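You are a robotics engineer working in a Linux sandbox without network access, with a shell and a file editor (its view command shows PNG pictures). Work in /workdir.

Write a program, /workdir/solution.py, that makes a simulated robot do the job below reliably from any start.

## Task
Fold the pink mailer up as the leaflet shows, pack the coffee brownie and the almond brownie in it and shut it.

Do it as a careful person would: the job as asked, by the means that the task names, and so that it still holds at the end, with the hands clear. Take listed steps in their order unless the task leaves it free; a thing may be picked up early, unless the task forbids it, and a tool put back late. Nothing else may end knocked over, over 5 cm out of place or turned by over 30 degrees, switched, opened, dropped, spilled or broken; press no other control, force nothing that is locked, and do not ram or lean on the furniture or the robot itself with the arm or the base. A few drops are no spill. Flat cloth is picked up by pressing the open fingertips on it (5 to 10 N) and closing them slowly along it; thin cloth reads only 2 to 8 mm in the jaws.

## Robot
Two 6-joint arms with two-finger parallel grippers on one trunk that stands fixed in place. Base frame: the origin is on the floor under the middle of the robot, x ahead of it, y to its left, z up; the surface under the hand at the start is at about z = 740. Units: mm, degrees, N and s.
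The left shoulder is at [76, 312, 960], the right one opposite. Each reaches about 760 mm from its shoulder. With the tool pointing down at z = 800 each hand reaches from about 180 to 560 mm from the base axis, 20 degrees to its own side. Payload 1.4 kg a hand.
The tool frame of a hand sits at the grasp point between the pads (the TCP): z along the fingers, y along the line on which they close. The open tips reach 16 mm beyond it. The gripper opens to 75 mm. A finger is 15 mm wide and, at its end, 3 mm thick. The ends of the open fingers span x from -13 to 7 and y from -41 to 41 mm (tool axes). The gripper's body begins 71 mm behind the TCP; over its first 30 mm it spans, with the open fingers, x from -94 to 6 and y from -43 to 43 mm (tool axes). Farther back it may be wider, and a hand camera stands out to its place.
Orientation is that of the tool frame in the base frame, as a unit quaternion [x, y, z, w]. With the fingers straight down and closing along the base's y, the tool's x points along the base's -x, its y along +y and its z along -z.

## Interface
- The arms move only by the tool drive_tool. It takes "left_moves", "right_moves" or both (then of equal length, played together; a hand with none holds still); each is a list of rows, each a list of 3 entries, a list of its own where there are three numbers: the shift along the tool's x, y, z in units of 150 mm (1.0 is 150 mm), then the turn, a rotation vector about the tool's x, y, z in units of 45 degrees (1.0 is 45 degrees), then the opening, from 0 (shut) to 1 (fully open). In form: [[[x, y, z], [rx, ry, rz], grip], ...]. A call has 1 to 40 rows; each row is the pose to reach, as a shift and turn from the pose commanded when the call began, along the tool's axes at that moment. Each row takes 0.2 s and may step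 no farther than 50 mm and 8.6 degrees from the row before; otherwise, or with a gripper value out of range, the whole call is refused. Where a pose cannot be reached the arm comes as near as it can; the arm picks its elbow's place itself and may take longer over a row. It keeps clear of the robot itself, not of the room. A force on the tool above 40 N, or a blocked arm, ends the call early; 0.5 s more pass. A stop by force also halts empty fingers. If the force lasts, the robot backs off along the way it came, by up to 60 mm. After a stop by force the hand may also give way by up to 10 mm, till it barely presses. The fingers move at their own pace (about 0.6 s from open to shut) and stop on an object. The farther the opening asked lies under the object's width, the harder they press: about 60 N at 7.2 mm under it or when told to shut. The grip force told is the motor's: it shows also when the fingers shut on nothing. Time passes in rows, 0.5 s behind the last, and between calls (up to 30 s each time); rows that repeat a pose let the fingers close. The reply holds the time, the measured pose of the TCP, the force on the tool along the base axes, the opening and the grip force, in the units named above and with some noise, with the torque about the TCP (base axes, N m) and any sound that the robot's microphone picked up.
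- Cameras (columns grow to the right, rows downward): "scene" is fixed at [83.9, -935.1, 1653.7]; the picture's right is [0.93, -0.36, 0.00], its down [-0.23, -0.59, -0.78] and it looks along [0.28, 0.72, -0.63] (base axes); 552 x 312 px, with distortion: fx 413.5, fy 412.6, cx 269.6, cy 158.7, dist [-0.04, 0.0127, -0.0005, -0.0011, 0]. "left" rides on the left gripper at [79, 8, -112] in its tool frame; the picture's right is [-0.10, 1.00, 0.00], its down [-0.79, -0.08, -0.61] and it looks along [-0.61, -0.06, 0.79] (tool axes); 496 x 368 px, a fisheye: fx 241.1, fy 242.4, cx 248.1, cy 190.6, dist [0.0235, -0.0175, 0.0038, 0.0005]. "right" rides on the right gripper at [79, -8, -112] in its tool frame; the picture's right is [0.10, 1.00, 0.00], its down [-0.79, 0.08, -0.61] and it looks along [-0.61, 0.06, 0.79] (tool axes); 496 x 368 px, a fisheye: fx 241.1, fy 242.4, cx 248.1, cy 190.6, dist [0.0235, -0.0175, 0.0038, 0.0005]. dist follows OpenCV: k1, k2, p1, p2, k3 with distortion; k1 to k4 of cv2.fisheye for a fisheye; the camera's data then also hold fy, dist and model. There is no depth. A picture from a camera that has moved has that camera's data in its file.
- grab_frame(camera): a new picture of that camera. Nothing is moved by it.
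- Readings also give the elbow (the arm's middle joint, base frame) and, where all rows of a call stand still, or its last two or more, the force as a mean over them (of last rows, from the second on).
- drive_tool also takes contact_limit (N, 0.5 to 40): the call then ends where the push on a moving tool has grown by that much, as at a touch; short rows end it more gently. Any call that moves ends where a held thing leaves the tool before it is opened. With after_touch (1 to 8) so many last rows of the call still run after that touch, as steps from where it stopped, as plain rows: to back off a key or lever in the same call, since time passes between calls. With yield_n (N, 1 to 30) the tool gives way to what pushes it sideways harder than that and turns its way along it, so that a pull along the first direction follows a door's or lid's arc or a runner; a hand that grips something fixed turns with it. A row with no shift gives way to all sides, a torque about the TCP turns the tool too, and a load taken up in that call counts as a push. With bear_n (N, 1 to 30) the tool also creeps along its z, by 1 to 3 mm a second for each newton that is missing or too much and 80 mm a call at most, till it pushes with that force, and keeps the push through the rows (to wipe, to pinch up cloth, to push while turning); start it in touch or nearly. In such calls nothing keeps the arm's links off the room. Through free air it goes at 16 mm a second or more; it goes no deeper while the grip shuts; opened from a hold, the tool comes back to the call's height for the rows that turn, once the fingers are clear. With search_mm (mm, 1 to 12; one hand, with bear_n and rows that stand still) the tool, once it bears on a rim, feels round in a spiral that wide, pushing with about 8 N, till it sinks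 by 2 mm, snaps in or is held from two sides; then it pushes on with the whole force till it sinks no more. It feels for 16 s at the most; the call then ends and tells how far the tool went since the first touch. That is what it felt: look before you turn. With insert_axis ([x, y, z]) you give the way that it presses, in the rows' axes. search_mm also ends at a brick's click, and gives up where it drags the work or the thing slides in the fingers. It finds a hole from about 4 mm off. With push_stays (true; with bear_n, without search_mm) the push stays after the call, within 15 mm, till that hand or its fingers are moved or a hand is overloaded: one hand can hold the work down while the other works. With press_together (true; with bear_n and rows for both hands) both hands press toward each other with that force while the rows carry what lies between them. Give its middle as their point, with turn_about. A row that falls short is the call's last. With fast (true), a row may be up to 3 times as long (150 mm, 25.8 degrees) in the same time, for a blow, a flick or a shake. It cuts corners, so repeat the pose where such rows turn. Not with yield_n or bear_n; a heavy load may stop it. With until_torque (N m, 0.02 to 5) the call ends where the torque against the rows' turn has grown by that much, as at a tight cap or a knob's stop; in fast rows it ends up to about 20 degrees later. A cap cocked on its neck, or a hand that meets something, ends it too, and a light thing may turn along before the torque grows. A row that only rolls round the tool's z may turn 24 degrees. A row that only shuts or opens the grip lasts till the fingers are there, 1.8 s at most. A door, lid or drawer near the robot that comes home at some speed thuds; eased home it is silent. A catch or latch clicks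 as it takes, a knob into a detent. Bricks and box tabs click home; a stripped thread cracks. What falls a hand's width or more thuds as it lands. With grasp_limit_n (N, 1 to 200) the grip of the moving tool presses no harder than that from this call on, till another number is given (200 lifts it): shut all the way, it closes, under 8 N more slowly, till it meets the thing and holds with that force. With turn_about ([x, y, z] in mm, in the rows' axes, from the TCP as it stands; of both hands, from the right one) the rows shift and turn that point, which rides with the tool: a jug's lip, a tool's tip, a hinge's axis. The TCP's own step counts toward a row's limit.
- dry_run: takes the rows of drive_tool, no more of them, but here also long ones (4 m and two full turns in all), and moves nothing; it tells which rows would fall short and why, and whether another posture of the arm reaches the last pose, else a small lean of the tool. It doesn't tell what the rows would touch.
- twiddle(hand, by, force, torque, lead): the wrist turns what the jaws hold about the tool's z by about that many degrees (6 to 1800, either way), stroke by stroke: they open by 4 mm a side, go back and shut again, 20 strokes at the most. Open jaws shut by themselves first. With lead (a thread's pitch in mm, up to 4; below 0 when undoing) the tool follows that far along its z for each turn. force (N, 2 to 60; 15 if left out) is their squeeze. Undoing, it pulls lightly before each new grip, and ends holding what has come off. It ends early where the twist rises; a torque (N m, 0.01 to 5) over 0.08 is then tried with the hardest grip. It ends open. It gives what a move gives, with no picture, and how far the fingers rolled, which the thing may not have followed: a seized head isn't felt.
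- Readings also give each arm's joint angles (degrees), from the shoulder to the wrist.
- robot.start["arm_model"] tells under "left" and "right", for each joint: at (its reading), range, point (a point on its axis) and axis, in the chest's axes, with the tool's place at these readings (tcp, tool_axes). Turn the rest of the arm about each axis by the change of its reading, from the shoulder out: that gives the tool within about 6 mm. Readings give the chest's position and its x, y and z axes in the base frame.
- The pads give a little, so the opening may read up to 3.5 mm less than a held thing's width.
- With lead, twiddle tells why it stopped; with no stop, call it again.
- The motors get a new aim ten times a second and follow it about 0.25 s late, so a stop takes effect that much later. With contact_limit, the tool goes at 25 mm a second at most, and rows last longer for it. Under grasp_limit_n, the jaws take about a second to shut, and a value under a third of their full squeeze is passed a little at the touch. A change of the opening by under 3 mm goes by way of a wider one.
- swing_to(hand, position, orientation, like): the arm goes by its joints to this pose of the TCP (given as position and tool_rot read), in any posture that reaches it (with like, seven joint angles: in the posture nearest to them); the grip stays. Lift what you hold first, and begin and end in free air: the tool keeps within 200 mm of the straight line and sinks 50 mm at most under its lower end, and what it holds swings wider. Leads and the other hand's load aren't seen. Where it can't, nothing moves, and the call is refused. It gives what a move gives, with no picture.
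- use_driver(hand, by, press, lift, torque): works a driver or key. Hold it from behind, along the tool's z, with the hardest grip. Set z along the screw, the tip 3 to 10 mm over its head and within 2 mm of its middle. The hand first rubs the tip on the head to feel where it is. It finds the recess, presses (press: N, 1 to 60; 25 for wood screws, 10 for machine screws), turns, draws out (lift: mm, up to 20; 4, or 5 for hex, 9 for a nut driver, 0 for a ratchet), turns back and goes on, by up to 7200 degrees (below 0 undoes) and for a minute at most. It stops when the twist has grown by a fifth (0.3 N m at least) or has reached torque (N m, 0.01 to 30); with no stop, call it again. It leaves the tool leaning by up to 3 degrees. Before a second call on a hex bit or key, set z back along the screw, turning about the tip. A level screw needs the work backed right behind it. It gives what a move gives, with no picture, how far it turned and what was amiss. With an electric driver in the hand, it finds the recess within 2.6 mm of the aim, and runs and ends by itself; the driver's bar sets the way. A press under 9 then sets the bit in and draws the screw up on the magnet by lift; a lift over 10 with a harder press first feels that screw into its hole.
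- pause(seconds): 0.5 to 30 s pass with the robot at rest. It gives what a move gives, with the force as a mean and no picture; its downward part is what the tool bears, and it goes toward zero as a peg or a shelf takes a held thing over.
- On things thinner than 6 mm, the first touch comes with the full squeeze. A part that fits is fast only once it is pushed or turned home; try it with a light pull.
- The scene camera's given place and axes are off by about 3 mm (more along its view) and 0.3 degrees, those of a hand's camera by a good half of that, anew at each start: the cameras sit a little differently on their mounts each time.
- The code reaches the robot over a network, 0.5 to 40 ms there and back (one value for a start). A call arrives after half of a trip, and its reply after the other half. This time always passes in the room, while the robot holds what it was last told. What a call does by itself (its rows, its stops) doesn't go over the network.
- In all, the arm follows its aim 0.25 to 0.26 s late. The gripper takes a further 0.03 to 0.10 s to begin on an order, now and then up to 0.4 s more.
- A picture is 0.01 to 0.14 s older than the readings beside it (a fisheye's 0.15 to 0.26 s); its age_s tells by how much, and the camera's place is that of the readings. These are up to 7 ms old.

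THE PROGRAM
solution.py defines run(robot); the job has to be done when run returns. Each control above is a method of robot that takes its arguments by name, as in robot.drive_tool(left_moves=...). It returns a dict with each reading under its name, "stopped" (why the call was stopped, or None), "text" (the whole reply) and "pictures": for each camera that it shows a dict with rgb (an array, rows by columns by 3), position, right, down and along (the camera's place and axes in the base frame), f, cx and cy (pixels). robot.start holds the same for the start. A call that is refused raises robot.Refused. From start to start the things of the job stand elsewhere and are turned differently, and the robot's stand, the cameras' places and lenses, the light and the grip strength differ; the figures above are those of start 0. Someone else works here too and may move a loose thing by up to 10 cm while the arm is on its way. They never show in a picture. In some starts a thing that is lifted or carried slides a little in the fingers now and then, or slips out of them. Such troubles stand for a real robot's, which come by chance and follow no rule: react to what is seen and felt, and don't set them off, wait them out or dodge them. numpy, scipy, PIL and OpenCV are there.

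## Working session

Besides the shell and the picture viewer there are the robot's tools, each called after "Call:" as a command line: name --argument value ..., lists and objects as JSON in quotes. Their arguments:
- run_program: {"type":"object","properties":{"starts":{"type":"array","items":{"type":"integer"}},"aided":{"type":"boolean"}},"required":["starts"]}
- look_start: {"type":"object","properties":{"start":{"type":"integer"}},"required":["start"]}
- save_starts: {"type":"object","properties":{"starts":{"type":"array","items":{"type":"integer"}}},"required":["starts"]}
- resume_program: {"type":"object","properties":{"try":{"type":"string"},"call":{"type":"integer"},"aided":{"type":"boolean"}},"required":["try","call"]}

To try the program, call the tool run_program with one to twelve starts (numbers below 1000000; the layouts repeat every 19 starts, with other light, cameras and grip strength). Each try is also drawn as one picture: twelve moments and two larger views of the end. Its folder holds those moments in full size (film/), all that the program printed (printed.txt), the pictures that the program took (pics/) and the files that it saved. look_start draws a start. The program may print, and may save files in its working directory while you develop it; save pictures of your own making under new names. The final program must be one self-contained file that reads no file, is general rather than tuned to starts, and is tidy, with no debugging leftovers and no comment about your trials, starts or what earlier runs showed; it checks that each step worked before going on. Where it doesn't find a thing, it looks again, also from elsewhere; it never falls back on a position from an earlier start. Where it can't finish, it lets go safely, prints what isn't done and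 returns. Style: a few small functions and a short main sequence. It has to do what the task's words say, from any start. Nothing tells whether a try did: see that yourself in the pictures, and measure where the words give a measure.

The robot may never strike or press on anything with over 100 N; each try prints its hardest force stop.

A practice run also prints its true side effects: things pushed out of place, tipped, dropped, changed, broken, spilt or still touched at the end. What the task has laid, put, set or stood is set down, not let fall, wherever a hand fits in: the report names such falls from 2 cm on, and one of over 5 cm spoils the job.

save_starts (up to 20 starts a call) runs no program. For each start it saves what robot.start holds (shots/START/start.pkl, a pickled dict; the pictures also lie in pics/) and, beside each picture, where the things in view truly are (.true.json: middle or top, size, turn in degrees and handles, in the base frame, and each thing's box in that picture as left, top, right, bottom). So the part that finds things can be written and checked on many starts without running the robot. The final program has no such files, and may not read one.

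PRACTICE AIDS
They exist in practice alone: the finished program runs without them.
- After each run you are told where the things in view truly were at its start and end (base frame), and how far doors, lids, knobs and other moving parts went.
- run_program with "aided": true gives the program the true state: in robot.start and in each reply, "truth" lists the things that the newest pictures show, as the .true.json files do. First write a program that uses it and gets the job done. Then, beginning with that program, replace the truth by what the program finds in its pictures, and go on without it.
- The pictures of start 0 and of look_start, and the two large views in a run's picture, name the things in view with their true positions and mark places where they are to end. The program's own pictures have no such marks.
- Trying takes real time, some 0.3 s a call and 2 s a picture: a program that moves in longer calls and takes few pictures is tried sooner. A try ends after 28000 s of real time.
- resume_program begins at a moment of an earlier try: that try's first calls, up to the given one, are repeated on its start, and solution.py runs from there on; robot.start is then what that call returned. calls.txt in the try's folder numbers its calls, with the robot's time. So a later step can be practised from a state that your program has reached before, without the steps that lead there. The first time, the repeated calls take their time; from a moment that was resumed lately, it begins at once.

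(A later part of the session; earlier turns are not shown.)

```bash
cd /workdir/dev; cat p1_math.py p2_arm.py
```

```text
"""Folds the mailer blank into a box, packs both brownies and shuts the lid. Units: mm, degrees, N."""
import re
from contextlib import suppress

import cv2
import numpy as np
from scipy.spatial.transform import Rotation

X, Y, Z = np.eye(3)


class NotDone(Exception):
    """A step of the job could not be finished."""


class Bumped(NotDone):
    """A force cut a move short."""


# ---------------------------------------------------------------- poses

def unit(v):
    v = np.asarray(v, float)
    return v / np.linalg.norm(v)


def sin(degrees):
    return np.sin(np.radians(degrees))


def cos(degrees):
    return np.cos(np.radians(degrees))


def heading(v):
    return np.degrees(np.arctan2(v[1], v[0]))


def wrap(degrees):
    return (degrees + 180) % 360 - 180


def turn(vector):
    """The rotation matrix of a rotation vector."""
    return cv2.Rodrigues(np.radians(np.asarray(vector, float)))[0]


def turn_of(R):
    return Rotation.from_matrix(R).as_rotvec(degrees=True)


def pose(p=(0, 0, 0), R=None):
    T = np.eye(4)
    T[:3, 3] = p
    if R is not None:
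        T[:3, :3] = R
    return T


def nudge(x):
    return pose(x[:3], turn(x[3:6]))


def inv(T):
    return pose(-T[:3, :3].T @ T[:3, 3], T[:3, :3].T)


def apply(T, p):
    return np.asarray(p, float) @ T[:3, :3].T + T[:3, 3]


def hinge(point, vector):
    R = turn(vector)
    return pose(np.asarray(point, float) - R @ np.asarray(point, float), R)


def apart(A, B):
    """The shift and the turn that lead from pose A to pose B."""
    return np.r_[B[:3, 3] - A[:3, 3], turn_of(B[:3, :3] @ A[:3, :3].T)]


def between(A, B, share):
    d = share * apart(A, B)
    return pose(A[:3, 3] + d[:3], turn(d[3:]) @ A[:3, :3])


def facing(along, camera):
    """The tool's orientation with the fingers along one direction and the camera's side towards another."""
    z = unit(along)
    x = unit(np.asarray(camera, float) - z * np.dot(camera, z))
    return np.column_stack([x, np.cross(z, x), z])


def slopes(function, x, step=0.01):
    """A function's value and its derivatives."""
    value = function(x)
    return value, np.array([(function(x + step * e) - value) / step for e in np.eye(len(x))]).T


# ---------------------------------------------------------------- arms

SHOULDER, UPPER, FORE, CRANK, WRIST = 20.0, 264.0, 252.25, 13.772, 73.8
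WRIST_IN_TOOL = np.array([-44.0, 0.0, -166.55])
TIP = np.array([0.0, 0.0, 16.0])
LOW = np.array([-148, -88, 2, -88, 2, -118]) + 3.0
HIGH = np.array([173, 118, 175, 88, 178, 118]) - 3.0
FRICTION = np.array([0.25, 0.95, 0.75, 0.55, 0.55, 0.55])
STIFFNESS = np.array([80, 80, 80, 10, 10, 10]) * 1000 * np.pi / 180
ERROR_SPREAD = np.r_[[2.5] * 6, 15, 15, 5, 0.7, 0.7, 0.7, 1.2, 1.2, 1.2, 0.2, 0.2, 0.2, 0.3, 0.3, 0.3, [0.15] * 6]
FLIP = np.diag([-1.0, 1.0, -1.0])
ROBOT = pose([0, 0, 741.5], turn(Z * -90))


def loads(q):
    """The shares of their greatest weight that the three pitch joints bear."""
    hand = 1.7 * sin(q[1] + q[2] + q[3])
    fore = hand + 5.2 * sin(q[1] + q[2] - CRANK)
    return np.array([(fore + 8.5 * sin(q[1])) / 12, fore / 6, hand / 1.7])


class Arm:
    """One arm: its kinematics, the errors of its readings and what it was last told."""

    def __init__(self, start, name):
        self.name, self.side = name, 1 if name == "right" else -1
        chest = pose(start["chest position"], Rotation.from_matrix(np.array(start["chest axes"]).T).as_matrix())
        self.base = chest @ pose([60, -300 * self.side, 0])
        self.mirror = np.diag([1.0, self.side, 1.0, 1.0])
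        self.error = np.zeros(len(ERROR_SPREAD))
        self.sights = []
        self.lead, self.drag, self.push, self.grip = np.zeros(6), np.zeros((2, 6)), np.zeros(3), 1.0
        self.command, self.point = None, TIP
        self.read(start)
        self.q, self.mount = self.angles, inv(self.reading) @ Camera(start["pictures"][name]).pose

    def read(self, reply):
        self.reading = pose(reply[self.name + "_position"], Rotation.from_quat(reply[self.name + "_tool_rot"]).as_matrix())
        self.angles = self.inverse(self.reading)
        self.gap = reply[self.name + "_finger_gap"]
        self.force = np.array(reply[self.name + "_contact_force"])

    def rest(self):
        self.command, self.q, self.lead, self.push = self.reading, self.angles, np.zeros(6), np.zeros(3)

    def forward(self, q):
        pitch, fore = q[1] + q[2] + q[3] - 180, q[1] + q[2] - CRANK
        out = SHOULDER + UPPER * sin(q[1]) + FORE * sin(fore) - WRIST * sin(pitch)
        up = UPPER * cos(q[1]) + FORE * cos(fore) - WRIST * cos(pitch)
        R = turn(Z * q[0]) @ turn(Y * pitch) @ turn(X * (90 - q[4])) @ turn(Z * -q[5]) @ FLIP
        T = pose(np.array([out * cos(q[0]), out * sin(q[0]), up]) - R @ WRIST_IN_TOOL, R)
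        return self.base @ self.mirror @ T @ self.mirror

    def inverse(self, T):
        """The joint angles for a pose as it is read; they may lie beyond the limits."""
        T = self.mirror @ inv(self.base) @ T @ self.mirror
        wrist = apply(T, WRIST_IN_TOOL)
        swing = heading(wrist)
        M = turn(Z * -swing) @ T[:3, :3] @ FLIP
        pitch, lean = np.degrees([np.arctan2(M[0, 2], M[2, 2]), np.arcsin(np.clip(-M[1, 2], -1, 1))])
        out = np.hypot(*wrist[:2]) - SHOULDER + WRIST * sin(pitch)
        up = wrist[2] + WRIST * cos(pitch)
        bend = np.degrees(np.arccos(np.clip((out ** 2 + up ** 2 - UPPER ** 2 - FORE ** 2) / (2 * UPPER * FORE), -1, 1)))
        raised = heading([up, out]) - heading([UPPER + FORE * cos(bend), FORE * sin(bend)])
        elbow = bend + CRANK
        return np.array([swing, raised, elbow, pitch + 180 - raised - elbow, 90 - lean, -heading([M[1, 1], M[1, 0]])])

    def slack(self, q, lead, error):
        return error[:6] + np.r_[0, error[18:21] * loads(q), 0, 0] + error[21:27] * lead

    def truly(self, q, lead=None, error=None):
        """Where the tool really is when the joints read q."""
        error = self.error if error is None else error
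        slack = self.slack(q, self.lead if lead is None else lead, error)
        return self.base @ nudge(error[6:12]) @ inv(self.base) @ self.forward(q + slack)

    def joints_for(self, T):
        """The readings at which the tool really is at this pose."""
        q = self.inverse(self.base @ inv(nudge(self.error[6:12])) @ inv(self.base) @ T)
        return q - self.slack(q, self.lead, self.error)

    def room(self, T):
        """By how many degrees the joints stay within their limits at this pose."""
        q = self.joints_for(T)
        return min((q - LOW).min(), (HIGH - q).min(), q[2] - CRANK - 8)

    @property
    def aim(self):
        return self.truly(self.q)

    @property
    def place(self):
        return self.truly(self.angles)

    def felt(self):
        """The force with which the tool pushes, by how far it has stayed behind its aim."""
        J = slopes(lambda q: apply(self.forward(q), self.point), self.q)[1]
        give = J @ np.diag(180 / np.pi / STIFFNESS) @ J.T
        return self.push + np.linalg.solve(give, apply(self.aim, self.point) - apply(self.place, self.point))

    def camera_pose(self, q, lead, error):
        return self.truly(q, lead, error) @ self.mount @ nudge(error[12:18])

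    def calibrate(self, seen, spread):
        """Fits the errors of the readings to the camera poses that were seen, if this new one agrees with the others."""
        def misfit(x):
            rows = [weight @ apart(np.eye(4), inv(T) @ self.camera_pose(q, lead, x)) for q, lead, T, weight in sights]
            return np.concatenate(rows + [x / ERROR_SPREAD])

        sights, error = self.sights + [(self.angles, self.lead, seen, np.linalg.cholesky(np.linalg.inv(spread)).T)], self.error
        for _ in range(3):
            value, J = slopes(misfit, error)
            error = error - np.linalg.lstsq(J, value, rcond=None)[0]
        self.misfit = (misfit(error) ** 2).sum()
        if self.misfit < 30 + 20 * len(sights):
            self.sights, self.error = sights, error

    def row(self, q, grip, push, point):
        """The next commanded pose: it leads the joints by their friction and by the force that is asked."""
        self.lead = np.clip(self.lead + (q - self.q) / 0.15, -1, 1)
        self.q, self.grip, self.push, self.point = q, grip, push, point
        told = q + self.lead * FRICTION * np.r_[1, 0.6 + 0.7 * loads(q)[0], 1, 1, 1, 1]
        told = told + (self.drag[0] * (1 - self.lead) + self.drag[1] * (1 + self.lead)) / 2
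        if push.any():
            told = told + slopes(lambda a: apply(self.forward(a), point), q)[1].T @ push * 180 / np.pi / STIFFNESS
        return self.forward(np.clip(told, LOW - 2, HIGH + 2))

    def learn(self, moved):
        """Takes what is left of a free move as friction, and leads each joint towards its aim again."""
        short = self.q - self.angles
        for j in np.flatnonzero((moved * self.lead > 0.1) | (short * self.lead > 0.1)):
            if abs(self.lead[j]) > 0.9:
                way = int(self.lead[j] > 0)
                self.drag[way, j] = np.clip(self.drag[way, j] + 0.8 * short[j], -1, 1)
        self.lead = np.where(abs(short) > 0.2, np.sign(short), self.lead)


def spot(p, lean=(0, 0), camera=-90):
    """A fingertip's pose: its place, how far the hand leans towards x and y, and the heading of the camera's side."""
    along = -np.r_[np.tan(np.radians(lean)), 1]
    return pose(p, facing(along, [cos(camera), sin(camera), 0]))


class Path:
    """The rows of one arm, from where it was last sent.

    They are given as poses of a point of the tool in a frame whose x points to the arm's own side.
    """

    def __init__(self, arm, frame=ROBOT, tip=TIP):
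        self.arm, self.rows, self.q, self.grip = arm, [], arm.q, arm.grip
        self.frame, self.tool = frame @ np.diag([arm.side, 1, 1, 1]), pose(-np.asarray(tip, float)) @ arm.mirror
        self.T, self.push = self.local(arm.aim), arm.push @ self.frame[:3, :3]

    def local(self, T):
        return inv(self.frame) @ T @ inv(self.tool)

    def joints(self, T):
        return self.arm.joints_for(self.frame @ T @ self.tool)

    def room(self, T):
        return self.arm.room(self.frame @ T @ self.tool)

    def add(self, q):
        self.q = np.clip(q, LOW, HIGH)
        self.rows.append((self.q, self.grip, self.frame[:3, :3] @ self.push, inv(self.tool)[:3, 3]))

    def to(self, goal=None, pace=30.0, push=None, rows=1):
        """A straight move, at so many mm a row, while the force at the point changes to the one given."""
        start, first = self.T, self.push
        goal = start if goal is None else goal
        push = first if push is None else np.asarray(push, float)
        d = apart(start, goal)
        n = int(np.ceil(max(rows, np.linalg.norm(d[:3]) / pace, np.linalg.norm(d[3:]) / min(6, pace / 2.5),
                            np.linalg.norm(push - first) / 3) - 1e-6))
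        for i in range(1, n + 1):
            self.push = first + (push - first) * i / n
            self.add(self.joints(between(start, goal, i / n)))
        self.T = goal
        return self

    def by(self, shift, **how):
        return self.to(pose(shift) @ self.T, **how)

    def swing(self, goal):
        """A move by the joints, which never sinks under its lower end."""
        first, last = self.q, np.clip(self.joints(goal), LOW, HIGH)
        trail = [self.arm.truly(first + (last - first) * s) for s in np.linspace(0, 1, 9)]
        steps = np.array([apart(a, b) for a, b in zip(trail, trail[1:])]).reshape(8, 2, 3)
        n = int(8 * (np.linalg.norm(steps, axis=2) / [34, 6]).max()) + 1
        for i in range(1, n + 1):
            T = self.local(self.arm.truly(first + (last - first) * i / n))
            T[2, 3] = max(T[2, 3], min(self.T[2, 3], goal[2, 3]))
            self.add(self.joints(T))
        self.T = goal
        return self

    def jaws(self, gap, rows=0):
        self.grip = float(np.clip(gap / 75, 0, 1))
        return self.wait(rows)

    def wait(self, rows):
        for _ in range(rows):
            self.add(self.q)
        return self


class Hands:
    """Both arms, the calls that move them, and what is known of the things on the table."""

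    def __init__(self, robot):
        self.robot, self.heard = robot, ""
        self.both = self.left, self.right = Arm(robot.start, "left"), Arm(robot.start, "right")
        self.box, self.angles, self.locked = None, dict.fromkeys(PANELS, 0), set()
        self.brownies, self.far, self.station = {}, None, None

    def path(self, arm, tip=TIP):
        return Path(arm, self.box, tip)

    def other(self, arm):
        return self.left if arm is self.right else self.right

    def nearest(self, p):
        return self.right if p[1] < 0 else self.left

    def heed(self, reply):
        self.reply = reply
        self.heard += " ".join(re.findall("heard: (.*)", reply["text"]))
        for arm in self.both:
            arm.read(reply)

    def anchor(self, arm):
        """Sends an arm to where it is, so that its commanded pose is known again."""
        arm.command = arm.reading
        self.heed(self.robot.swing_to(hand=arm.name, position=arm.command[:3, 3].tolist(),
                                      orientation=Rotation.from_matrix(arm.command[:3, :3]).as_quat().tolist()))

    def send(self, rows, **options):
        """Drives through the first of these poses in one call; gives the ones that are left."""
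        arms, steps = list(rows[0]), []
        for arm in arms:
            if arm.command is None:
                self.anchor(arm)
        last = {arm: arm.command for arm in arms}
        for row in rows:
            n = int((np.linalg.norm([apart(last[arm], row[arm][0]).reshape(2, 3) for arm in arms], axis=2) / [47, 7]).max()) + 1
            steps += [{arm: (between(last[arm], row[arm][0], k / n), row[arm][1]) for arm in arms} for k in range(1, n + 1)]
            last = {arm: row[arm][0] for arm in arms}
        moves, count = {arm.name + "_moves": [] for arm in arms}, 0
        while count < min(40, len(steps)) and all(not m or np.linalg.norm(m[-1][1]) < 2.3 for m in moves.values()):
            for arm, (T, grip) in steps[count].items():
                D = inv(arm.command) @ T
                moves[arm.name + "_moves"].append([(D[:3, 3] / 150).tolist(), (turn_of(D[:3, :3]) / 45).tolist(), grip])
            count += 1
        self.heed(self.robot.drive_tool(**moves, **options))
        stopped = self.reply["stopped"] or ""
        unheld = re.search(r"row (\d+).*left the tool", stopped)
        if unheld:
            idle = {arm: (arm.command, arm.grip) for arm in self.both if arm.command is not None}
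            for arm in self.both:
                arm.command = arm.reading
            return [{**idle, **row} for row in steps[min(int(unheld[1]), len(steps) - 1):]]
        if stopped:
            for arm in self.both:
                arm.rest()
            raise Bumped(stopped)
        for arm in arms:
            arm.command = None if "out of reach" in self.reply["text"] else steps[count - 1][arm][0]
        return steps[count:]

    def play(self, *paths, **options):
        """Runs the paths side by side."""
        count = max(len(path.rows) for path in paths)
        for path in paths:
            path.wait(count - len(path.rows))
        rows = [{path.arm: (path.arm.row(*path.rows[i]), path.rows[i][1]) for path in paths} for i in range(count)]
        while rows:
            rows = self.send(rows, **options)

    def place(self, *paths, within=1.5):
        """Runs free moves and corrects their ends by the readings."""
        for _ in range(4):
            before = [path.arm.angles for path in paths]
            self.play(*[path.wait(2) for path in paths])
            off = [path.arm for path in paths if np.linalg.norm(apart(path.arm.place, path.arm.aim)[:3]) > within]
            for path, angles in zip(paths, before):
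                lead = path.arm.lead
                path.arm.learn(path.arm.angles - angles)
                if path.arm not in off:
                    path.arm.lead = lead
            if not off:
                break
            paths = [Path(arm) for arm in off]

    def settle(self):
        """Waits till both hands stand still, as pictures are older than the readings."""
        for _ in range(5):
            before = [arm.reading for arm in self.both]
            self.heed(self.robot.pause(seconds=0.5))
            if max(np.linalg.norm(apart(T, arm.reading) * [1, 1, 1, 4, 4, 4]) for T, arm in zip(before, self.both)) < 2:
                break

    def look(self, arm=None):
        """A picture from an arm's camera, with the pose at which it really is; else from the scene camera."""
        name = arm.name if arm else "scene"
        if arm:
            self.settle()
        camera = Camera(self.robot.grab_frame(camera=name)["pictures"][name])
        if arm:
            arm.angles = arm.inverse(camera.pose @ inv(arm.mount))
            camera.pose = arm.camera_pose(arm.angles, arm.lead, arm.error)
        return camera
```

```bash
cd /workdir/dev; cat p3_cam.py p4_model.py p5_see.py p6_moves.py
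```

```text
# ---------------------------------------------------------------- cameras

class Camera:
    """A picture with its lens, its pose (x right, y down, z along the view) and the colours that matter."""

    def __init__(self, picture):
        self.focal = np.array([picture["f"], picture.get("fy", picture["f"])], float)
        self.centre = np.array([picture["cx"], picture["cy"]], float)
        self.dist = np.array(picture.get("dist", np.zeros(5)), float)
        self.fisheye = picture.get("model") == "fisheye"
        axes = np.column_stack([picture["right"], picture["down"], picture["along"]])
        self.pose = pose(picture["position"], Rotation.from_matrix(axes).as_matrix())
        rgb = cv2.GaussianBlur(np.float32(picture["rgb"]), (0, 0), 0.7)
        red, green, blue = cv2.split(np.log(rgb + 12))
        self.lit = np.clip((rgb.max(2) / np.float32(np.percentile(rgb.max(2), 90)) - 0.27) / 0.15, 0, 1)
        self.light, self.pink, self.yellow = green, red + blue - 2 * green, green - blue
        wood = (self.lit > 0.9) & (self.yellow > np.percentile(self.yellow[self.lit > 0.9], 75))
        self.pink -= np.median(self.pink[wood])
        self.yellow -= np.median(self.yellow[wood])
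        glare = np.clip((rgb[..., 0] - 235) / 15, 0, 1)
        self.card = np.clip((self.pink + 0.1 * glare - 0.27) / 0.1, -1, 1) * self.lit

    def pixels(self, p):
        """Pixels of points given in the camera's own frame."""
        k, r = self.dist, np.hypot(p[..., 0], p[..., 1]) + 1e-9
        theta = np.minimum(np.arctan2(r, p[..., 2]), 1.4 if self.fisheye else 1.1)
        if self.fisheye:
            t2 = theta ** 2
            xy = p[..., :2] * (theta * (1 + t2 * (k[0] + t2 * (k[1] + t2 * (k[2] + t2 * k[3])))) / r)[..., None]
        else:
            x, y, r2 = p[..., 0] * np.tan(theta) / r, p[..., 1] * np.tan(theta) / r, np.tan(theta) ** 2
            g = 1 + r2 * (k[0] + r2 * (k[1] + r2 * k[4]))
            xy = np.stack([x * g + 2 * k[2] * x * y + k[3] * (r2 + 2 * x * x),
                           y * g + 2 * k[3] * x * y + k[2] * (r2 + 2 * y * y)], -1)
        return xy * self.focal + self.centre

    def project(self, points):
        return self.pixels(apply(inv(self.pose), points))

    def plan(self, image, xs, ys, level):
        """An image as seen from above, a row for each y."""
        return sample(image, self.project(np.dstack([*np.meshgrid(xs, ys), np.full((len(ys), len(xs)), level)])))


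def sample(image, pixels):
    return cv2.remap(np.float32(image), np.float32(pixels), None, cv2.INTER_LINEAR)


# ---------------------------------------------------------------- the mailer
# Its frame: x to the right, y towards the lid, z up, from the middle of the floor's card.

TABLE, CARD = 740.0, 3.0
SIDE, END, HEIGHT = 98.3, 61.5, 63.0
EAR, RIM, INNER, LID, WING = 94.8, 161.5, 168.1, 244.2, 87.0


def mirrored(half):
    return half + [(-x, y) for x, y in half[::-1]]


def panels():
    """Each panel's parent, a point and the axis of its crease, and its outline in the flat blank."""
    notch = [(0, -114.8), (7.1, -117.5), (10.5, -124.5)]
    parts = {"floor": (None, None, None, mirrored([(SIDE, -END), (SIDE, END)])),
             "front": ("floor", (0, -END), -X, mirrored(notch + [(EAR, -124.5), (EAR, -END)])),
             "back": ("floor", (0, END), X, mirrored([(EAR, END), (EAR, END + HEIGHT)])),
             "lid": ("back", (0, END + HEIGHT), X, mirrored([(WING, END + HEIGHT), (WING, LID)])),
             "tuck": ("lid", (0, LID), X, mirrored([(82.8, LID), (82.8, 284), (77, 295), (67, 301)]))}
    ear = [(EAR, 64), (153.2, 64), (153.2, 107.5), (128, 121.2), (EAR, 123.5)]
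    wing = [(WING, 126), (107.5, 132.8), (126.3, 152), (141.7, 176.5), (141.7, 220), (WING, 238)]
    inner = [(INNER, 59.3), (230.4, 56.8), (230.4, 44), (233.2, 43), (233.2, 22), (230.4, 21)]
    for s in (1, -1):
        def part(parent, x, outline, flip=1):
            return parent, (s * x, 0), -s * Y, [(s * u, flip * v) for u, v in outline][::s * flip]

        parts["front ear", s] = part("front", EAR, ear, -1)
        parts["back ear", s] = part("back", EAR, ear)
        parts["wing", s] = part("lid", WING, wing)
        parts["outer", s] = part("floor", SIDE, [(SIDE, -END), (RIM, -END), (RIM, END), (SIDE, END)])
        parts["rim", s] = part(("outer", s), RIM, [(RIM, -59.6), (INNER, -59.3), (INNER, 59.3), (RIM, 59.6)])
        parts["inner", s] = part(("rim", s), INNER, [(u, -v) for u, v in inner] + inner[::-1])
    return parts


PANELS = panels()


def folded(name, angles):
    """Takes points of a panel from the flat blank to where these angles put them."""
    parent, point, axis, _ = PANELS[name]
    if parent is None:
        return np.eye(4)
    return folded(parent, angles) @ hinge((*point, 0), axis * angles.get(name, 0))


def border(name, step):
    """Points all round a panel of the flat blank, and the outward directions there."""
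    corners = np.pad(PANELS[name][3], ((0, 0), (0, 1)))
    return np.array([(a + (b - a) * share, unit(np.cross(b - a, Z))) for a, b in zip(corners, np.roll(corners, -1, 0)) if (a != b).any()
                     for share in np.linspace(0, 1, int(np.linalg.norm(b - a) / step) + 1, endpoint=False)]).transpose(1, 0, 2)


def cut_edge():
    """Points along the flat blank's outer edge, and the outward directions there."""
    def on_card(p):
        return any(cv2.pointPolygonTest(np.float32(outline), tuple(p[:2]), False) >= 0 for *_, outline in PANELS.values())

    return np.array([(p + Z * CARD / 2, out) for name in PANELS for p, out in zip(*border(name, 3))
                     if not (on_card(p + out) or on_card(p + 5 * out))]).transpose(1, 0, 2)


BORDERS = {name: border(name, 30)[0] for name in PANELS}
OUTLINE, OUTWARD = cut_edge()
CONTENTS = np.array([(u, v, z) for u in (-66, 66) for v in (-46, 52) for z in (5, 22)])


def shape(box, angles):
    """The borders of all panels in the base frame."""
    poses = {None: box}
    for name, (parent, point, axis, _) in PANELS.items():
        poses[name] = poses[parent] @ hinge((*point, 0), axis * angles.get(name, 0)) if parent else box
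    return [apply(poses[name], BORDERS[name]) for name in PANELS]


def lying(x, y, yaw):
    return pose([x, y, TABLE + CARD / 2], turn(Z * yaw))


# ---------------------------------------------------------------- seeing

def stencil(outlines, yaw, step):
    """A kernel that averages a plan view over these outlines."""
    half = int(max(np.linalg.norm(outline, axis=1).max() for outline in outlines) / step) + 2
    kernel = np.zeros((2 * half + 1, 2 * half + 1), np.uint8)
    for outline in outlines:
        cv2.fillPoly(kernel, [np.int32(16 * (outline @ turn(Z * yaw)[:2, :2].T / step + half))], 1, cv2.LINE_8, 4)
    return np.float32(kernel / kernel.sum())


def best_match(rate, xs, ys, yaws):
    """The best of the marks that a function gives for each yaw to all places of a plan view, and its pose."""
    marks = np.array([rate(yaw) for yaw in yaws])
    k, j, i = np.unravel_index(marks.argmax(), marks.shape)
    return marks.max(), lying(xs[i], ys[j], yaws[k])


def find_blank(camera):
    """The flat blank's rough pose, or None."""
    xs, ys = np.arange(-100, 900, 8), np.arange(-700, 700, 8)
    plan, outlines = camera.plan(camera.card, xs, ys, TABLE + CARD), [points[:, :2] for points in BORDERS.values()]
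    mark, box = best_match(lambda yaw: cv2.filter2D(plan, -1, stencil(outlines, yaw, 8)), xs, ys, np.arange(0, 360, 4))
    return box if mark > 0.55 else None


def find_leaflet(camera, box):
    """The x at which the bare table ends beyond the flat blank."""
    xs, ys = np.arange(box[0, 3], 1000, 2), np.arange(-100, 101, 10)
    other = camera.plan(camera.pink - camera.yellow > 0.22, xs, ys, TABLE)
    blank_end = apply(box, OUTLINE)[:, 0].max()
    other[:, xs < blank_end] = 0
    other[:, -40:] = 1
    lasting = cv2.blur(other, (30, 1), anchor=(0, 0))
    return np.percentile(xs[((other > 0.5) & (lasting > 0.8)).argmax(1)], 30)


def rectangle(left, right, low, high):
    return np.array([(left, low), (right, low), (right, high), (left, high)])


WRAPPER = rectangle(-50, 50, -18, 18)
AROUND = [rectangle(-50, 50, 22, 30), rectangle(-50, 50, -30, -22), rectangle(55, 63, -18, 18), rectangle(-63, -55, -18, 18)]


def find_brownie(camera, name, near, reach, far):
    """A brownie's pose within reach of a place: where its wrapper stands out on all four sides. None if nowhere."""
    if name == "almond":
        colour = np.clip(-0.4 * camera.yellow - 0.7 * camera.pink, -0.1, 0.4)
    else:
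        colour = 0.6 * camera.light - camera.yellow - 3 * np.maximum(abs(camera.pink - 0.08) - 0.14, 0)
    bare = (camera.lit > 0.9) & (camera.yellow > -0.2) & (abs(camera.pink) < 0.15)

    def search(near, reach, step, yaws):
        def mean(image, outline, yaw):
            return cv2.filter2D(image, -1, stencil([outline], yaw, step))

        def rate(yaw):
            sides = [mean(around, side, yaw) for side in AROUND]
            return mean(inside, WRAPPER, yaw) - 0.7 * np.max(sides, 0) - 0.3 * np.mean(sides, 0) - unlikely

        xs, ys = (np.arange(middle - reach - 70, middle + reach + 71, step) for middle in near[:2])
        plan, wood, card = (camera.plan(image, xs, ys, TABLE + 19) for image in (colour, bare, camera.card > 0.5))
        weighted, wood, card = (cv2.blur(image, (180 // step, 180 // step)) for image in (plan * wood, wood, card))
        around = np.maximum(plan, weighted / (wood + 1e-3) - 0.08)
        inside = cv2.morphologyEx(plan, cv2.MORPH_CLOSE, np.ones((10 // step | 1,) * 2))
        unlikely = 2 * np.maximum(0.5 - wood - card, 0) + (xs > far - 45) + (np.hypot(xs - near[0], ys[:, None] - near[1]) > reach)
        return best_match(rate, xs, ys, yaws)

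    _, found = search(near, reach, 3, np.arange(0, 180, 10))
    mark, found = search(found[:, 3], 9, 1, heading(found[:, 0]) + np.arange(-9, 10, 1.5))
    note('mark', round(float(mark), 2))
    return found if mark > (0.14 if camera.fisheye else 0.09) else None


def silhouette(camera, borders, contents):
    mask = np.zeros(camera.card.shape, np.uint8)
    pixels = np.int32(16 * camera.project(np.vstack(borders)))
    for part in np.split(pixels, np.cumsum([len(points) for points in borders[:-1]])):
        cv2.fillPoly(mask, [part], 1, cv2.LINE_8, 4)
    return cv2.fillConvexPoly(mask, cv2.convexHull(np.int32(camera.project(contents))), 0)


def climb(rate, x, moves, steps):
    """Goes uphill along these moves, in ever finer steps."""
    best = rate(x)
    for step in steps:
        before = None
        while best != before:
            before = best
            for move in [sign * step * move for move in moves for sign in (1, -1)]:
                while (mark := rate(x + move)) > best:
                    best, x = mark, x + move
    return x


def fit_mailer(cameras, box, angles, unsure=(), locked=()):
    """The mailer's pose and angles whose silhouettes cover the most pink, and how well they do.

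    Angles that are neither flat nor locked are refined; those that are unsure are tried over their whole range.
    """
    names = [name for name in PANELS if (angles[name] or name in unsure) and name not in locked]
    first = np.array([*box[:2, 3], heading(box[:, 0]), *[angles[name] for name in names]], float)
    moves = dict(zip(["x", "y", "yaw", *names], np.diag([1, 1, 0.5] + [1.5] * len(names))))
    if "back" in moves and "lid" in moves:
        moves["slant"] = moves["back"] - moves["lid"]

    def masks(x):
        borders = shape(lying(*x[:3]), {**angles, **dict(zip(names, x[3:]))})
        return [silhouette(camera, borders, apply(lying(*x[:3]), CONTENTS * ("front" in locked))) for camera in cameras]

    def rate(x):
        covered = sum(cv2.mean(camera.card, mask)[0] * cv2.countNonZero(mask) for camera, mask in zip(cameras, masks(x)))
        return covered - 3 * np.abs(x - first)[3:].sum()

    x = first
    for _ in range(2):
        x = climb(rate, x, list(moves.values())[:3], (16, 4))
        for name in [name for name in names if name in unsure]:
            x = max([x] + [x + moves[name] / 1.5 * (angle - x[3 + names.index(name)]) for angle in range(0, 121, 6)], key=rate)
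    x = climb(rate, x, moves.values(), (4, 2, 1, 0.5))
    inside = np.concatenate([camera.card[mask > 0] for camera, mask in zip(cameras, masks(x))])
    return lying(*x[:3]), {**angles, **dict(zip(names, x[3:]))}, inside.sum() / max(abs(inside).sum(), 2000)


def find_edges(camera, points, outward, reach):
    """Where the pink ends, near these points of the camera's frame: pixels, and which were found."""
    px = camera.pixels(points)
    normal = camera.pixels(points + outward) - px
    normal /= np.linalg.norm(normal, axis=1)[:, None] + 1e-9
    d = np.arange(-reach - 3, reach + 3.01, 0.5)
    line = px[:, None] + d[None, :, None] * normal[:, None]
    pink, lit = sample(camera.pink, line), sample(camera.lit, line)
    fall = (pink[:, 4:-8] - pink[:, 8:-4]) * (np.minimum(lit[:, :-12], lit[:, 12:]) > 0.5)
    k, i = fall[:, 1:-1].argmax(1) + 1, np.arange(len(px))
    a, b, c = fall[i, k - 1], fall[i, k], fall[i, k + 1]
    shift = d[6:-6][k] + 0.25 * np.clip((a - c) / (a - 2 * b + c - 1e-9), -2, 2)
    return px + shift[:, None] * normal, b > 0.12


def fit_blank(camera, seen):
    """The flat blank's pose in the camera's frame and its covariance; None where too few edges agree."""
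    def covered(x):
        spots = apply(nudge(x) @ seen, OUTLINE - 8 * OUTWARD)
        return sample(camera.card, camera.pixels(spots)[:, None]).sum() - 0.1 * (x[3:] ** 2).sum()

    seen = nudge(climb(covered, np.zeros(6), np.diag([3, 3, 0, 1, 1, 1]), (4, 2, 1))) @ seen
    along = np.cross(Z, OUTWARD)
    for reach in (20, 14, 8, 4, 3):
        points = apply(seen, OUTLINE)
        tangent = camera.pixels(points + along @ seen[:3, :3].T) - camera.pixels(points)
        target, found = find_edges(camera, points, OUTWARD @ seen[:3, :3].T, reach)
        normal = (tangent[:, ::-1] * [1, -1] / (np.linalg.norm(tangent, axis=1)[:, None] + 1e-9))[found]
        for _ in range(5):
            miss, J = slopes(lambda x: ((camera.pixels(apply(nudge(x) @ seen, OUTLINE[found])) - target[found]) * normal).sum(1), np.zeros(6))
            weight = 1 / (1 + (miss / (0.3 + reach / 8)) ** 2)
            firm = (J.T * weight) @ J + np.diag([1, 1, 1, 10, 10, 10]) * (0.3 if reach > 10 else 1e-3)
            seen = nudge(-np.linalg.solve(firm, (J.T * weight) @ miss)) @ seen
    note(f'{(abs(miss) < 0.8).sum()}/{found.sum()}')
    if (abs(miss) < 0.8).sum() < max(200, 0.7 * found.sum()):
        return None
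    return seen, 8 * np.linalg.inv(firm) + np.diag([0.4, 0.4, 0.4, 0.1, 0.1, 0.1]) ** 2


# ---------------------------------------------------------------- moves

PAD, CORNER, TOE, SLOPE, CHISEL, HEEL = np.array([(-2.0, 0, 16), (4, 0, 16), (-8, 0, 16), (-41, 0, -26), (4, 20, 16), (6, 0, -71)])
ENDS = {"front": -1, "back": 1}


def leaning(p, lean, towards=0, roll=0):
    """A fingertip's pose: the hand leans towards a heading, and so does its camera unless the hand is rolled."""
    return pose(p, turn(Z * towards) @ turn(Y * lean) @ turn(Z * roll) @ np.diag([1.0, -1, -1]))


def hold(hands, arm, p, lean, towards, gap=45, force=18, level=1.5):
    """Presses the card down under both fingertips; the push stays."""
    down = leaning((*p, level), lean, towards)
    above = pose(-down[:3, 2] * 40 + Z * 70) @ down
    hands.place(hands.path(arm, CORNER).jaws(gap).swing(above).to(pose(Z * 25) @ down).to(pose(Z * 8) @ down, pace=9))
    hands.play(hands.path(arm, CORNER).to(down, pace=1.5).to(push=-Z * force).wait(1))


def lift_off(hands, arm, up=90):
    return hands.path(arm, arm.point * [1, arm.side, 1]).to(push=[0, 0, 0]).by(Z * up)


def withdraw(hands):
    """Lets go, and draws the hands that are low back along their fingers and up."""
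    paths = [Path(arm).jaws(arm.gap + 14, 3).to(push=[0, 0, 0]) for arm in hands.both if arm.place[2, 3] < TABLE + 215]
    if paths:
        hands.play(*[path.by(-path.T[:3, 2] * 60, pace=15).by(Z * 50) for path in paths])


class Span:
    """A pinch that lifts a flat flap: one fingertip stands in its crease, the other takes its edge, and the hand rolls."""

    def __init__(self, hands, arm, crease, inward, camera, width, lean=0):
        self.hands, self.arm, self.inward, self.width = hands, arm, inward, width
        self.start = spot((*crease, 0), lean * np.array([cos(camera), sin(camera)]), camera)
        self.x = 4 if lean else -2

    def path(self, gap):
        return self.hands.path(self.arm, [self.x, np.sign(self.start[:3, 1] @ self.inward) * gap / 2, 16])

    def at(self, roll, inside, up):
        return pose(self.start[:3, 3] + self.inward * inside + Z * up, turn(np.cross(Z, self.inward) * roll) @ self.start[:3, :3])

    def lift(self, top):
        hands, width, inside = self.hands, self.width, (72 - self.width) / 2 - 1.5
        hands.place(self.path(72).jaws(72).swing(self.at(-2, inside, 76)).to(self.at(-2, inside, 6)))
        hands.play(self.path(72).to(self.at(-2, inside, 1), pace=1.2).to(push=-Z * 9).wait(1))
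        hands.play(self.path(72).jaws(width + 1, 3).to(push=-Z * 18).jaws(width - 6, 4), grasp_limit_n=20)
        report(hands, 'squeezed')
        hands.play(self.path(width).to(self.at(top, -1.5, 1), pace=6).wait(1))
        report(hands, f'roll {top}', self.arm.name)

    def drop(self, roll, gap=72):
        hands = self.hands
        hands.play(self.path(self.width).to(self.at(roll, -1.5, 1), pace=6).wait(1))
        hands.play(self.path(gap).jaws(gap, 3))
        path = self.path(gap).to(push=[0, 0, 0])
        hands.play(path.by(-path.T[:3, 2] * 45, pace=12))
        report(hands, 'opened', self.arm.name)
```

```bash
cd /workdir/dev; cat p6z_look.py p7_fold.py
```

```text
# ---------------------------------------------------------------- looking and sliding

SURVEY = leaning([205, -15, 205], -12)
VIEWS = [SURVEY, spot([60, 0, 150]), spot([150, 20, 110], (27, 0), -25), leaning([190, 30, 110], 50, 0, -90),
         spot([40, -50, 110], (0, -31)), spot([-30, 60, 100], (17, -11), -105), spot([90, 100, 110], (6, -6), 10),
         leaning([150, 0, 130], 35, 0, 170), spot([120, -30, 100], (-11, 6), -63)]


def over_mailer(hands, low=(340, -50), high=(435, 50)):
    """A frame at the mailer, square to the robot and within easy reach."""
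    return pose([*np.clip(hands.box[:2, 3], low, high), 0]) @ ROBOT


def park(hands, *arms):
    hands.play(*[Path(arm).jaws(0).swing(leaning([340, 360, 220], 15)) for arm in arms])


def stand_aside(hands, *arms):
    hands.play(*[Path(arm).jaws(0).swing(spot([510, -10, 240], camera=160)) for arm in arms])


def see_table(hands):
    """Finds the flat blank, the leaflet and the brownies."""
    stand_aside(hands, *hands.both)
    for arm in (None, None, *hands.both):
        if arm:
            park(hands, arm)
        camera = hands.look(arm)
        box = find_blank(camera)
        if box is not None:
            hands.box = fit_mailer([camera], box, hands.angles)[0]
            hands.far = find_leaflet(camera, hands.box)
            hands.brownies = {name: find_brownie(camera, name, [450, 0], 620, hands.far) for name in ("almond", "coffee")}
            return
    raise NotDone("the mailer was not found")


def calibrate(hands):
    """Learns the errors of both arms' readings from how their cameras see the flat blank."""
    see_table(hands)
    for _ in range(3):
        box = hands.box
        for arm in hands.both:
            arm.sights, arm.error = [], arm.error * 0
            frame = over_mailer(hands, (340, -30 - 40 * arm.side), (400, 30 - 40 * arm.side))
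            for view in [view for view in VIEWS if Path(arm, frame).room(view) > 2]:
                hands.play(Path(arm, frame).swing(view).wait(1))
                camera = hands.look(arm)
                fit = fit_blank(camera, inv(camera.pose) @ box)
                if fit:
                    arm.calibrate(box @ inv(fit[0]), fit[1])
                    note(arm.name[0], round(arm.misfit))
            hands.play(Path(arm, frame).swing(SURVEY))
            stand_aside(hands, arm)
        see_table(hands)
        moved = apart(box, hands.box)
        if np.linalg.norm(moved * [1, 1, 0, 0, 0, 3]) < 5 and min(len(arm.sights) for arm in hands.both) >= 3:
            return
    raise NotDone("the hands' cameras did not get a steady view of the blank")


def locate(hands, expected=None, arms=None):
    """Looks at the mailer from both sides and measures its pose and its angles, above all those that should have changed."""
    arms, expected = arms or hands.both, expected or {}
    unsure = [name for name in expected if expected[name] > 0]
    for _ in range(3):
        frame = over_mailer(hands)
        hands.play(*[Path(arm, frame).jaws(0).swing(SURVEY).wait(1) for arm in arms])
        cameras = [hands.look(arm) for arm in arms]
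        hands.box, hands.angles, fit = fit_mailer(cameras, hands.box, {**hands.angles, **expected}, unsure, hands.locked)
        if fit > 0.7 and np.linalg.norm(apart(frame, over_mailer(hands))[:2]) < 60:
            return
        unsure, expected = [name for name in PANELS if name != "floor"], {}
    raise NotDone("the mailer was lost from sight")


def reaching(arm, p, outward=18):
    """A fingertip on a point of the base frame: the hand leans outward and, the farther off that is, towards its shoulder."""
    home = (arm.base[:2, 3] - p[:2])[::-1] * [-arm.side, 1]
    lean = unit(home) * np.interp(np.linalg.norm(home), (430, 690), (0, 46)) + [outward, 0]
    return spot(apply(inv(ROBOT), p) * [arm.side, 1, 1], lean, 0)


def slide(hands, trails, force=6):
    """Presses a fingertip on the first point of each arm's trail and draws what is under it along."""
    def ends(step):
        return [step(Path(arm), reaching(arm, trail[0])) for arm, trail in trails.items()]

    hands.place(*ends(lambda path, T: path.jaws(0).swing(pose([20, 0, 90]) @ T).to(pose(Z * 25) @ T).to(pose(Z * 8) @ T, pace=9)), within=3)
    hands.play(*ends(lambda path, T: path.to(T, pace=1.5).to(push=-Z * force).wait(1)))
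    paths = [Path(arm) for arm in trails]
    for path in paths:
        for p in trails[path.arm][1:]:
            step = (reaching(path.arm, p) - path.T)[:3, 3]
            path.to(reaching(path.arm, p), push=force * (0.5 * step / (np.linalg.norm(step) + 0.5) - Z))
    hands.play(*[path.wait(2) for path in paths])
    paths = [Path(arm) for arm in trails]
    hands.play(*[path.by((path.T - path.local(path.arm.place))[:3, 3] * [1, 1, 0], pace=5).wait(2) for path in paths])
    report(hands, 'slid')
    paths = [Path(arm) for arm in trails]
    hands.play(*[path.to(path.local(path.arm.place), push=-Z * force).to(push=[0, 0, 0]).by([20, 0, 90]) for path in paths])


def far_end(hands, box):
    """The least x of the leaning leaflet's foot that leaves room for the mailer at this pose."""
    return (np.vstack(shape(box, hands.angles)) - Z * TABLE).dot([1, 0, -0.5]).max()


def bring(hands):
    """Slides and turns the mailer to its station straight ahead, stroke by stroke and clear of the leaflet."""
    x, yaw = hands.station
    for slack in [1.4] + [1] * 8:
        miss = wrap(yaw - heading(hands.box[:, 0]))
        if (np.abs([hands.box[0, 3] - x, hands.box[1, 3], miss]) < slack * np.array([10, 20, 4])).all():
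            return
        stroke = miss / np.ceil(abs(miss) / 62 + 1e-6)
        goal = lying(x if stroke == miss else max(x, hands.box[0, 3] - 20), 0, heading(hands.box[:, 0]) + stroke)
        count = int((np.linalg.norm(apart(hands.box, goal)[:2]) + 2 * abs(stroke)) / 9) + 3
        poses = [between(hands.box, goal, share) for share in np.linspace(0, 1, count)]
        limit = max(hands.far - 8, far_end(hands, hands.box))
        poses = [pose(-X * max(0, far_end(hands, T) - limit)) @ T for T in poses]
        across = hands.box[:3, :3].T @ turn(Z * -stroke / 2) @ Y * (128 if hands.angles["back"] > 30 else 112)
        try:
            slide(hands, {arm: [apply(T, Z * CARD / 2 - across * arm.side) for T in poses] for arm in hands.both})
            hands.box = poses[-1]
        except Bumped:
            withdraw(hands)
        locate(hands)
    raise NotDone("the mailer could not be slid into place")


# ---------------------------------------------------------------- folding

def spring(angle, rest, stiffness):
    """The torque that a crease takes at this angle when it last came to rest at that one."""
    return stiffness * np.clip(angle - rest, 0, 0.44 * angle + 6)


def table(x, *rows):
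    """Interpolates rows of numbers by their first column."""
    first, *others = np.transpose(rows)
    return [np.interp(x, first, column) for column in others]


def loosen_side(hands, arm):
    span = Span(hands, arm, (INNER, -14), -X, -90, 62, 15)
    span.lift(45)
    span.drop(22)


def loosen_back(hands, arm):
    span = Span(hands, arm, (118, 63), -Y, 0, 58)
    span.lift(58)
    span.drop(22, 64)


def loosen_front(hands, arm):
    span = Span(hands, arm, (60, -END), Y, 0, 60, 22)
    span.lift(41)
    span.drop(22)


def push_back(hands, arm, top, holder):
    """Sweeps the back wall up to this angle from the side."""
    def at(angle):
        r, u, lean = table(angle, (4, 80, 100, 60), (8, 75, 90, 62), (20, 68, 86, 70), (32, 60, 82, 75), (60, 50, 78, 76),
                           (100, 52, 74, 72), (120, 54, 72, 60), (140, 54, 70, 52))
        return leaning([u, END + r * cos(angle), r * sin(angle)], lean, -5, -90)

    def add(path, angle, rest, more=0):
        force = more + (spring(angle, rest, 4.4) + 30 * cos(angle) * (angle > rest)) / 55
        path.to(at(angle), push=(Z * cos(angle) - Y * sin(angle)) * force, pace=8)

    rest = hands.angles["back"]
    first = max(4, rest - 16)
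    entry = pose(X * 90) @ at(first)
    hands.place(hands.path(arm, CORNER).jaws(0).swing(pose([20, 0, 70]) @ entry).to(entry, pace=15))
    hold(hands, hands.other(arm), *holder)
    path = hands.path(arm, CORNER).to(at(first), pace=12)
    for angle in np.linspace(first, top, 12):
        add(path, angle, rest + 5)
    add(path, top, rest + 5, 5 * (top > 120))
    hands.play(path.wait(3))
    report(hands, 'back top', 'scene')
    path, rest = hands.path(arm, CORNER), 0.56 * top - 3
    for angle in np.linspace(top, rest - 18, 7):
        add(path, angle, rest)
    hands.play(path.to(push=[0, 0, 0]).by(X * 110, pace=15).by([20, 0, 70]))
    hands.play(lift_off(hands, hands.other(arm), 60))
    report(hands, 'back free', 'scene')


def start_back(hands, arm):
    push_back(hands, arm, 88, ((15, -28), 25, -5, 52))


def finish_back(hands, arm):
    push_back(hands, arm, 140, ((0, -100), 35, -15, 30))


def at_front(angle):
    """The pose of the near fingertip on the outside of the front wall."""
    r, tilt, lean = table(angle, (0, 59, 22, 12), (16, 54, 25, 12), (30, 52, 27, 12), (50, 50, 26, 17), (70, 48, 18, 22),
                          (90, 48, 10, 27), (115, 49, 8, 32), (140, 50, 8, 32))
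    return spot([68, -END - r * cos(angle), r * sin(angle)], (lean, -tilt), 0)


def push_front(hands, arm):
    """Gets the near finger's pad under the front wall's edge and sweeps the wall up."""
    def add(path, angle, rest, more=0):
        path.to(at_front(angle), push=(Z * cos(angle) + Y * sin(angle)) * (more + spring(angle, rest, 4.4) / 55), pace=8)

    tip, entry = CHISEL, pose(-Y * 16) @ at_front(4)
    hands.place(hands.path(arm, tip).jaws(40).swing(pose([0, 30, 100]) @ entry).to(pose(Z * 40) @ entry).to(pose(Z * 16) @ entry, pace=12), within=3)
    hands.place(hands.path(arm, tip).to(entry, pace=4))
    hold(hands, hands.other(arm), (12, 28), 40, 0, 24)
    path = hands.path(arm, tip)
    for angle in np.linspace(4, 140, 12):
        add(path, angle, hands.angles["front"], *table(angle, (4, 0), (16, 1.3), (45, 1.8), (70, 0.6), (90, 0)))
    add(path, 140, hands.angles["front"], 5)
    hands.play(path.wait(3))
    report(hands, 'front top', 'scene')
    path = hands.path(arm, tip)
    for angle in np.linspace(140, 66, 6):
        add(path, angle, 76)
    hands.play(path.by(Z * 40, pace=15).by([60, 0, 50]))
    hands.play(lift_off(hands, hands.other(arm), 80))
    report(hands, 'front free', 'scene')


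def fold_ear(hands, arm, wall):
    """Bends the ear of the front or back wall well past square."""
    end, ear = 1 if wall == "back" else -1, (wall + " ear", 1)

    def add(path, angle, rest):
        panel = folded(ear, {wall: hands.angles[wall], ear: angle})
        yaw, = table(angle, (0, -35), (60, -5), (160, 0)) if end < 0 else table(angle, (30, -3), (90, -40), (160, -68))
        return path.to(leaning(np.maximum(apply(panel, [EAR + 44, end * (END + 20), -5]), [0, -200, 8]), 42, yaw, -90),
                       push=panel[:3, 2] * spring(angle, rest, 1.44) / 46, pace=10)

    first = add(hands.path(arm), -32, 0).T
    hands.place(hands.path(arm).jaws(0).swing(pose([70, 0, 60]) @ first).to(pose([45, 0, 10]) @ first), within=3)
    path = hands.path(arm).to(first, pace=12)
    for angle in range(-20, 161, 20):
        add(path, angle, 0)
    hands.play(path.wait(2))
    report(hands, wall + ' ear top', 'scene')
    path = hands.path(arm)
    for angle in range(140, 59, -20):
        add(path, angle, 82)
    hands.play(path.by([60, 0, 30], pace=20))
    report(hands, wall + ' ear free', 'scene')


def fold_ears(hands, arm):
    hold(hands, hands.other(arm), (140, -12), 15, 0, 55)
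    fold_ear(hands, arm, "back")
    fold_ear(hands, arm, "front")
    hands.play(lift_off(hands, hands.other(arm), 90))


def sideways(p, lean, pitch=20):
    """A pose with the jaws closing across a side wall, pitched away from the lid."""
    return pose(p, turn(Y * lean) @ turn(X * pitch) @ leaning(p, 0, -90)[:3, :3])


def square_walls(hands, arm):
    """Stands the front and back walls upright by bearing on their ears; the other hand keeps them so."""
    def path(wall):
        return hands.path(arms[wall], SLOPE + Y * (31 if wall == "back" else 10))

    def at(wall, share):
        ear, first = (wall + " ear", 1), hands.angles[wall]
        panel = folded(ear, {wall: first + share * (94 - first), ear: hands.angles[ear[0], arms[wall].side]})
        return leaning(apply(panel, [EAR + 30, ENDS[wall] * 121.4, 0]), 42, 0, 180)

    holder = hands.other(arm)
    arms = {"front": arm, "back": holder}
    hands.place(*[path(wall).jaws(62 * (wall == "back")).swing(pose([50, -20, 60]) @ at(wall, 0)).to(pose(Z * 20) @ at(wall, 0), pace=15)
                  for wall in arms], within=2.5)
    hands.play(*[path(wall).to(at(wall, 0), pace=4).to(push=-Z * 6).wait(1) for wall in arms])
    report(hands, 'landed', 'scene')
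    paths = {"front": path("front"), "back": path("back").wait(3)}
    for wall in arms:
        for share in np.linspace(0, 1, 8)[1:]:
            paths[wall].to(at(wall, share), push=[0, -1.5 * ENDS[wall], -6 - 5 * share], pace=7)
    hands.play(*[path.wait(2) for path in paths.values()])
    report(hands, 'squared', 'scene')
    hands.play(hands.path(holder, SLOPE).to(push=-Z * 20).wait(2))
    hands.play(lift_off(hands, arm, 30).by([70, 0, 20]), hands.path(holder, SLOPE).wait(4).jaws(48, 3))
    report(hands, 'pressed', 'scene')


ROLL = ((12, 28, 38, 0, 68, 20, 0.2, -0.4), (28, 40, 34, 0, 74, 20, 0.6, -0.4), (38, 48, 32, 28, 76, 20, 0.8, -0.2),
        (48, 55, 31, 56, 76, 20, 0.9, 0), (66, 76, 30, 56, 73, 24, 1.6, 0.4), (76, 90, 30, 50, 58, 32, 2, 1),
        (84, 104, 30, 45, 44, 40, 2.4, 1.6), (89, 120, 30, 39, 31, 45, 2.6, 2.4), (90, 136, 32, 32, 22, 48, 2.6, 2.5),
        (90, 152, 36, 24, 14, 48, 2.4, 2.5), (90, 168, 40, 17, 6, 48, 2, 2.5))


def roll_side(hands, arm):
    """Scoops a side up by its inner wall and pinches it over the ears."""
    hands.place(hands.path(arm, PAD).jaws(0).swing(sideways([270, 24, 80], 60)).to(sideways([255, 24, 30], 60)), within=3)
    hands.place(hands.path(arm, PAD).to(sideways([245, 24, 6], 60), pace=6))
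    path = hands.path(arm, PAD).to(sideways([216, 24, 6], 60), pace=10)
    for outer, bend, reach, gap, lean, pitch, inward, down in ROLL:
        angles = {("outer", 1): outer, ("rim", 1): bend / 2, ("inner", 1): bend / 2}
        touch = apply(folded(("inner", 1), angles), [INNER + reach, 24, -2])
        path.jaws(gap).to(sideways(touch, lean, pitch) @ pose(-Y * gap / 2), push=[-inward, 0, -down], pace=16)
    hands.play(path.wait(1), grasp_limit_n=35)
    report(hands, 'rolled', 'scene')


def press_rim(hands, arm, gap, force, lean=0):
    """The jaws hold a side together while the gripper's body bears on its rim."""
    path = hands.path(arm, HEEL).to(sideways([95.5, -42, 66], lean, 48), push=-Z * min(force, 14), pace=8)
    hands.play(path.jaws(gap, 2).to(push=-Z * force).wait(3))
    report(hands, f'rim {gap} {force} {lean}', 'scene')


def lock_side(hands, arm, holder=None):
    """Presses a rolled side home; True where its tabs were heard to click."""
    hands.heard = ""
    hands.play(hands.path(arm, HEEL).jaws(16).to(sideways([95.5, -42, 66], 0, 48), push=-Z * 10, pace=8).wait(3))
    press_rim(hands, arm, 7, 14)
    if holder:
        hands.play(hands.path(arm, HEEL).jaws(10.2, 3))
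        hands.play(hands.path(holder, SLOPE).to(push=[0, 0, 0]).by(Z * 14, pace=6).by([50, 0, 50]))
    for lean, force in ((0, 27), (-3, 27), (-3, 28), (-6, 28), (0, 30), (-3, 30)):
        with suppress(Bumped):
            if "click" not in hands.heard:
                press_rim(hands, arm, 10.2, force, lean)
            press_rim(hands, arm, 7, 14, lean)
        if "click" in hands.heard:
            return True
    return False


def let_go(hands, *arms):
    hands.play(*[hands.path(arm, HEEL).jaws(34, 3).to(push=[0, 0, 0]).by([0, -20, 90], pace=20) for arm in arms])
    report(hands, 'free', 'scene')
```

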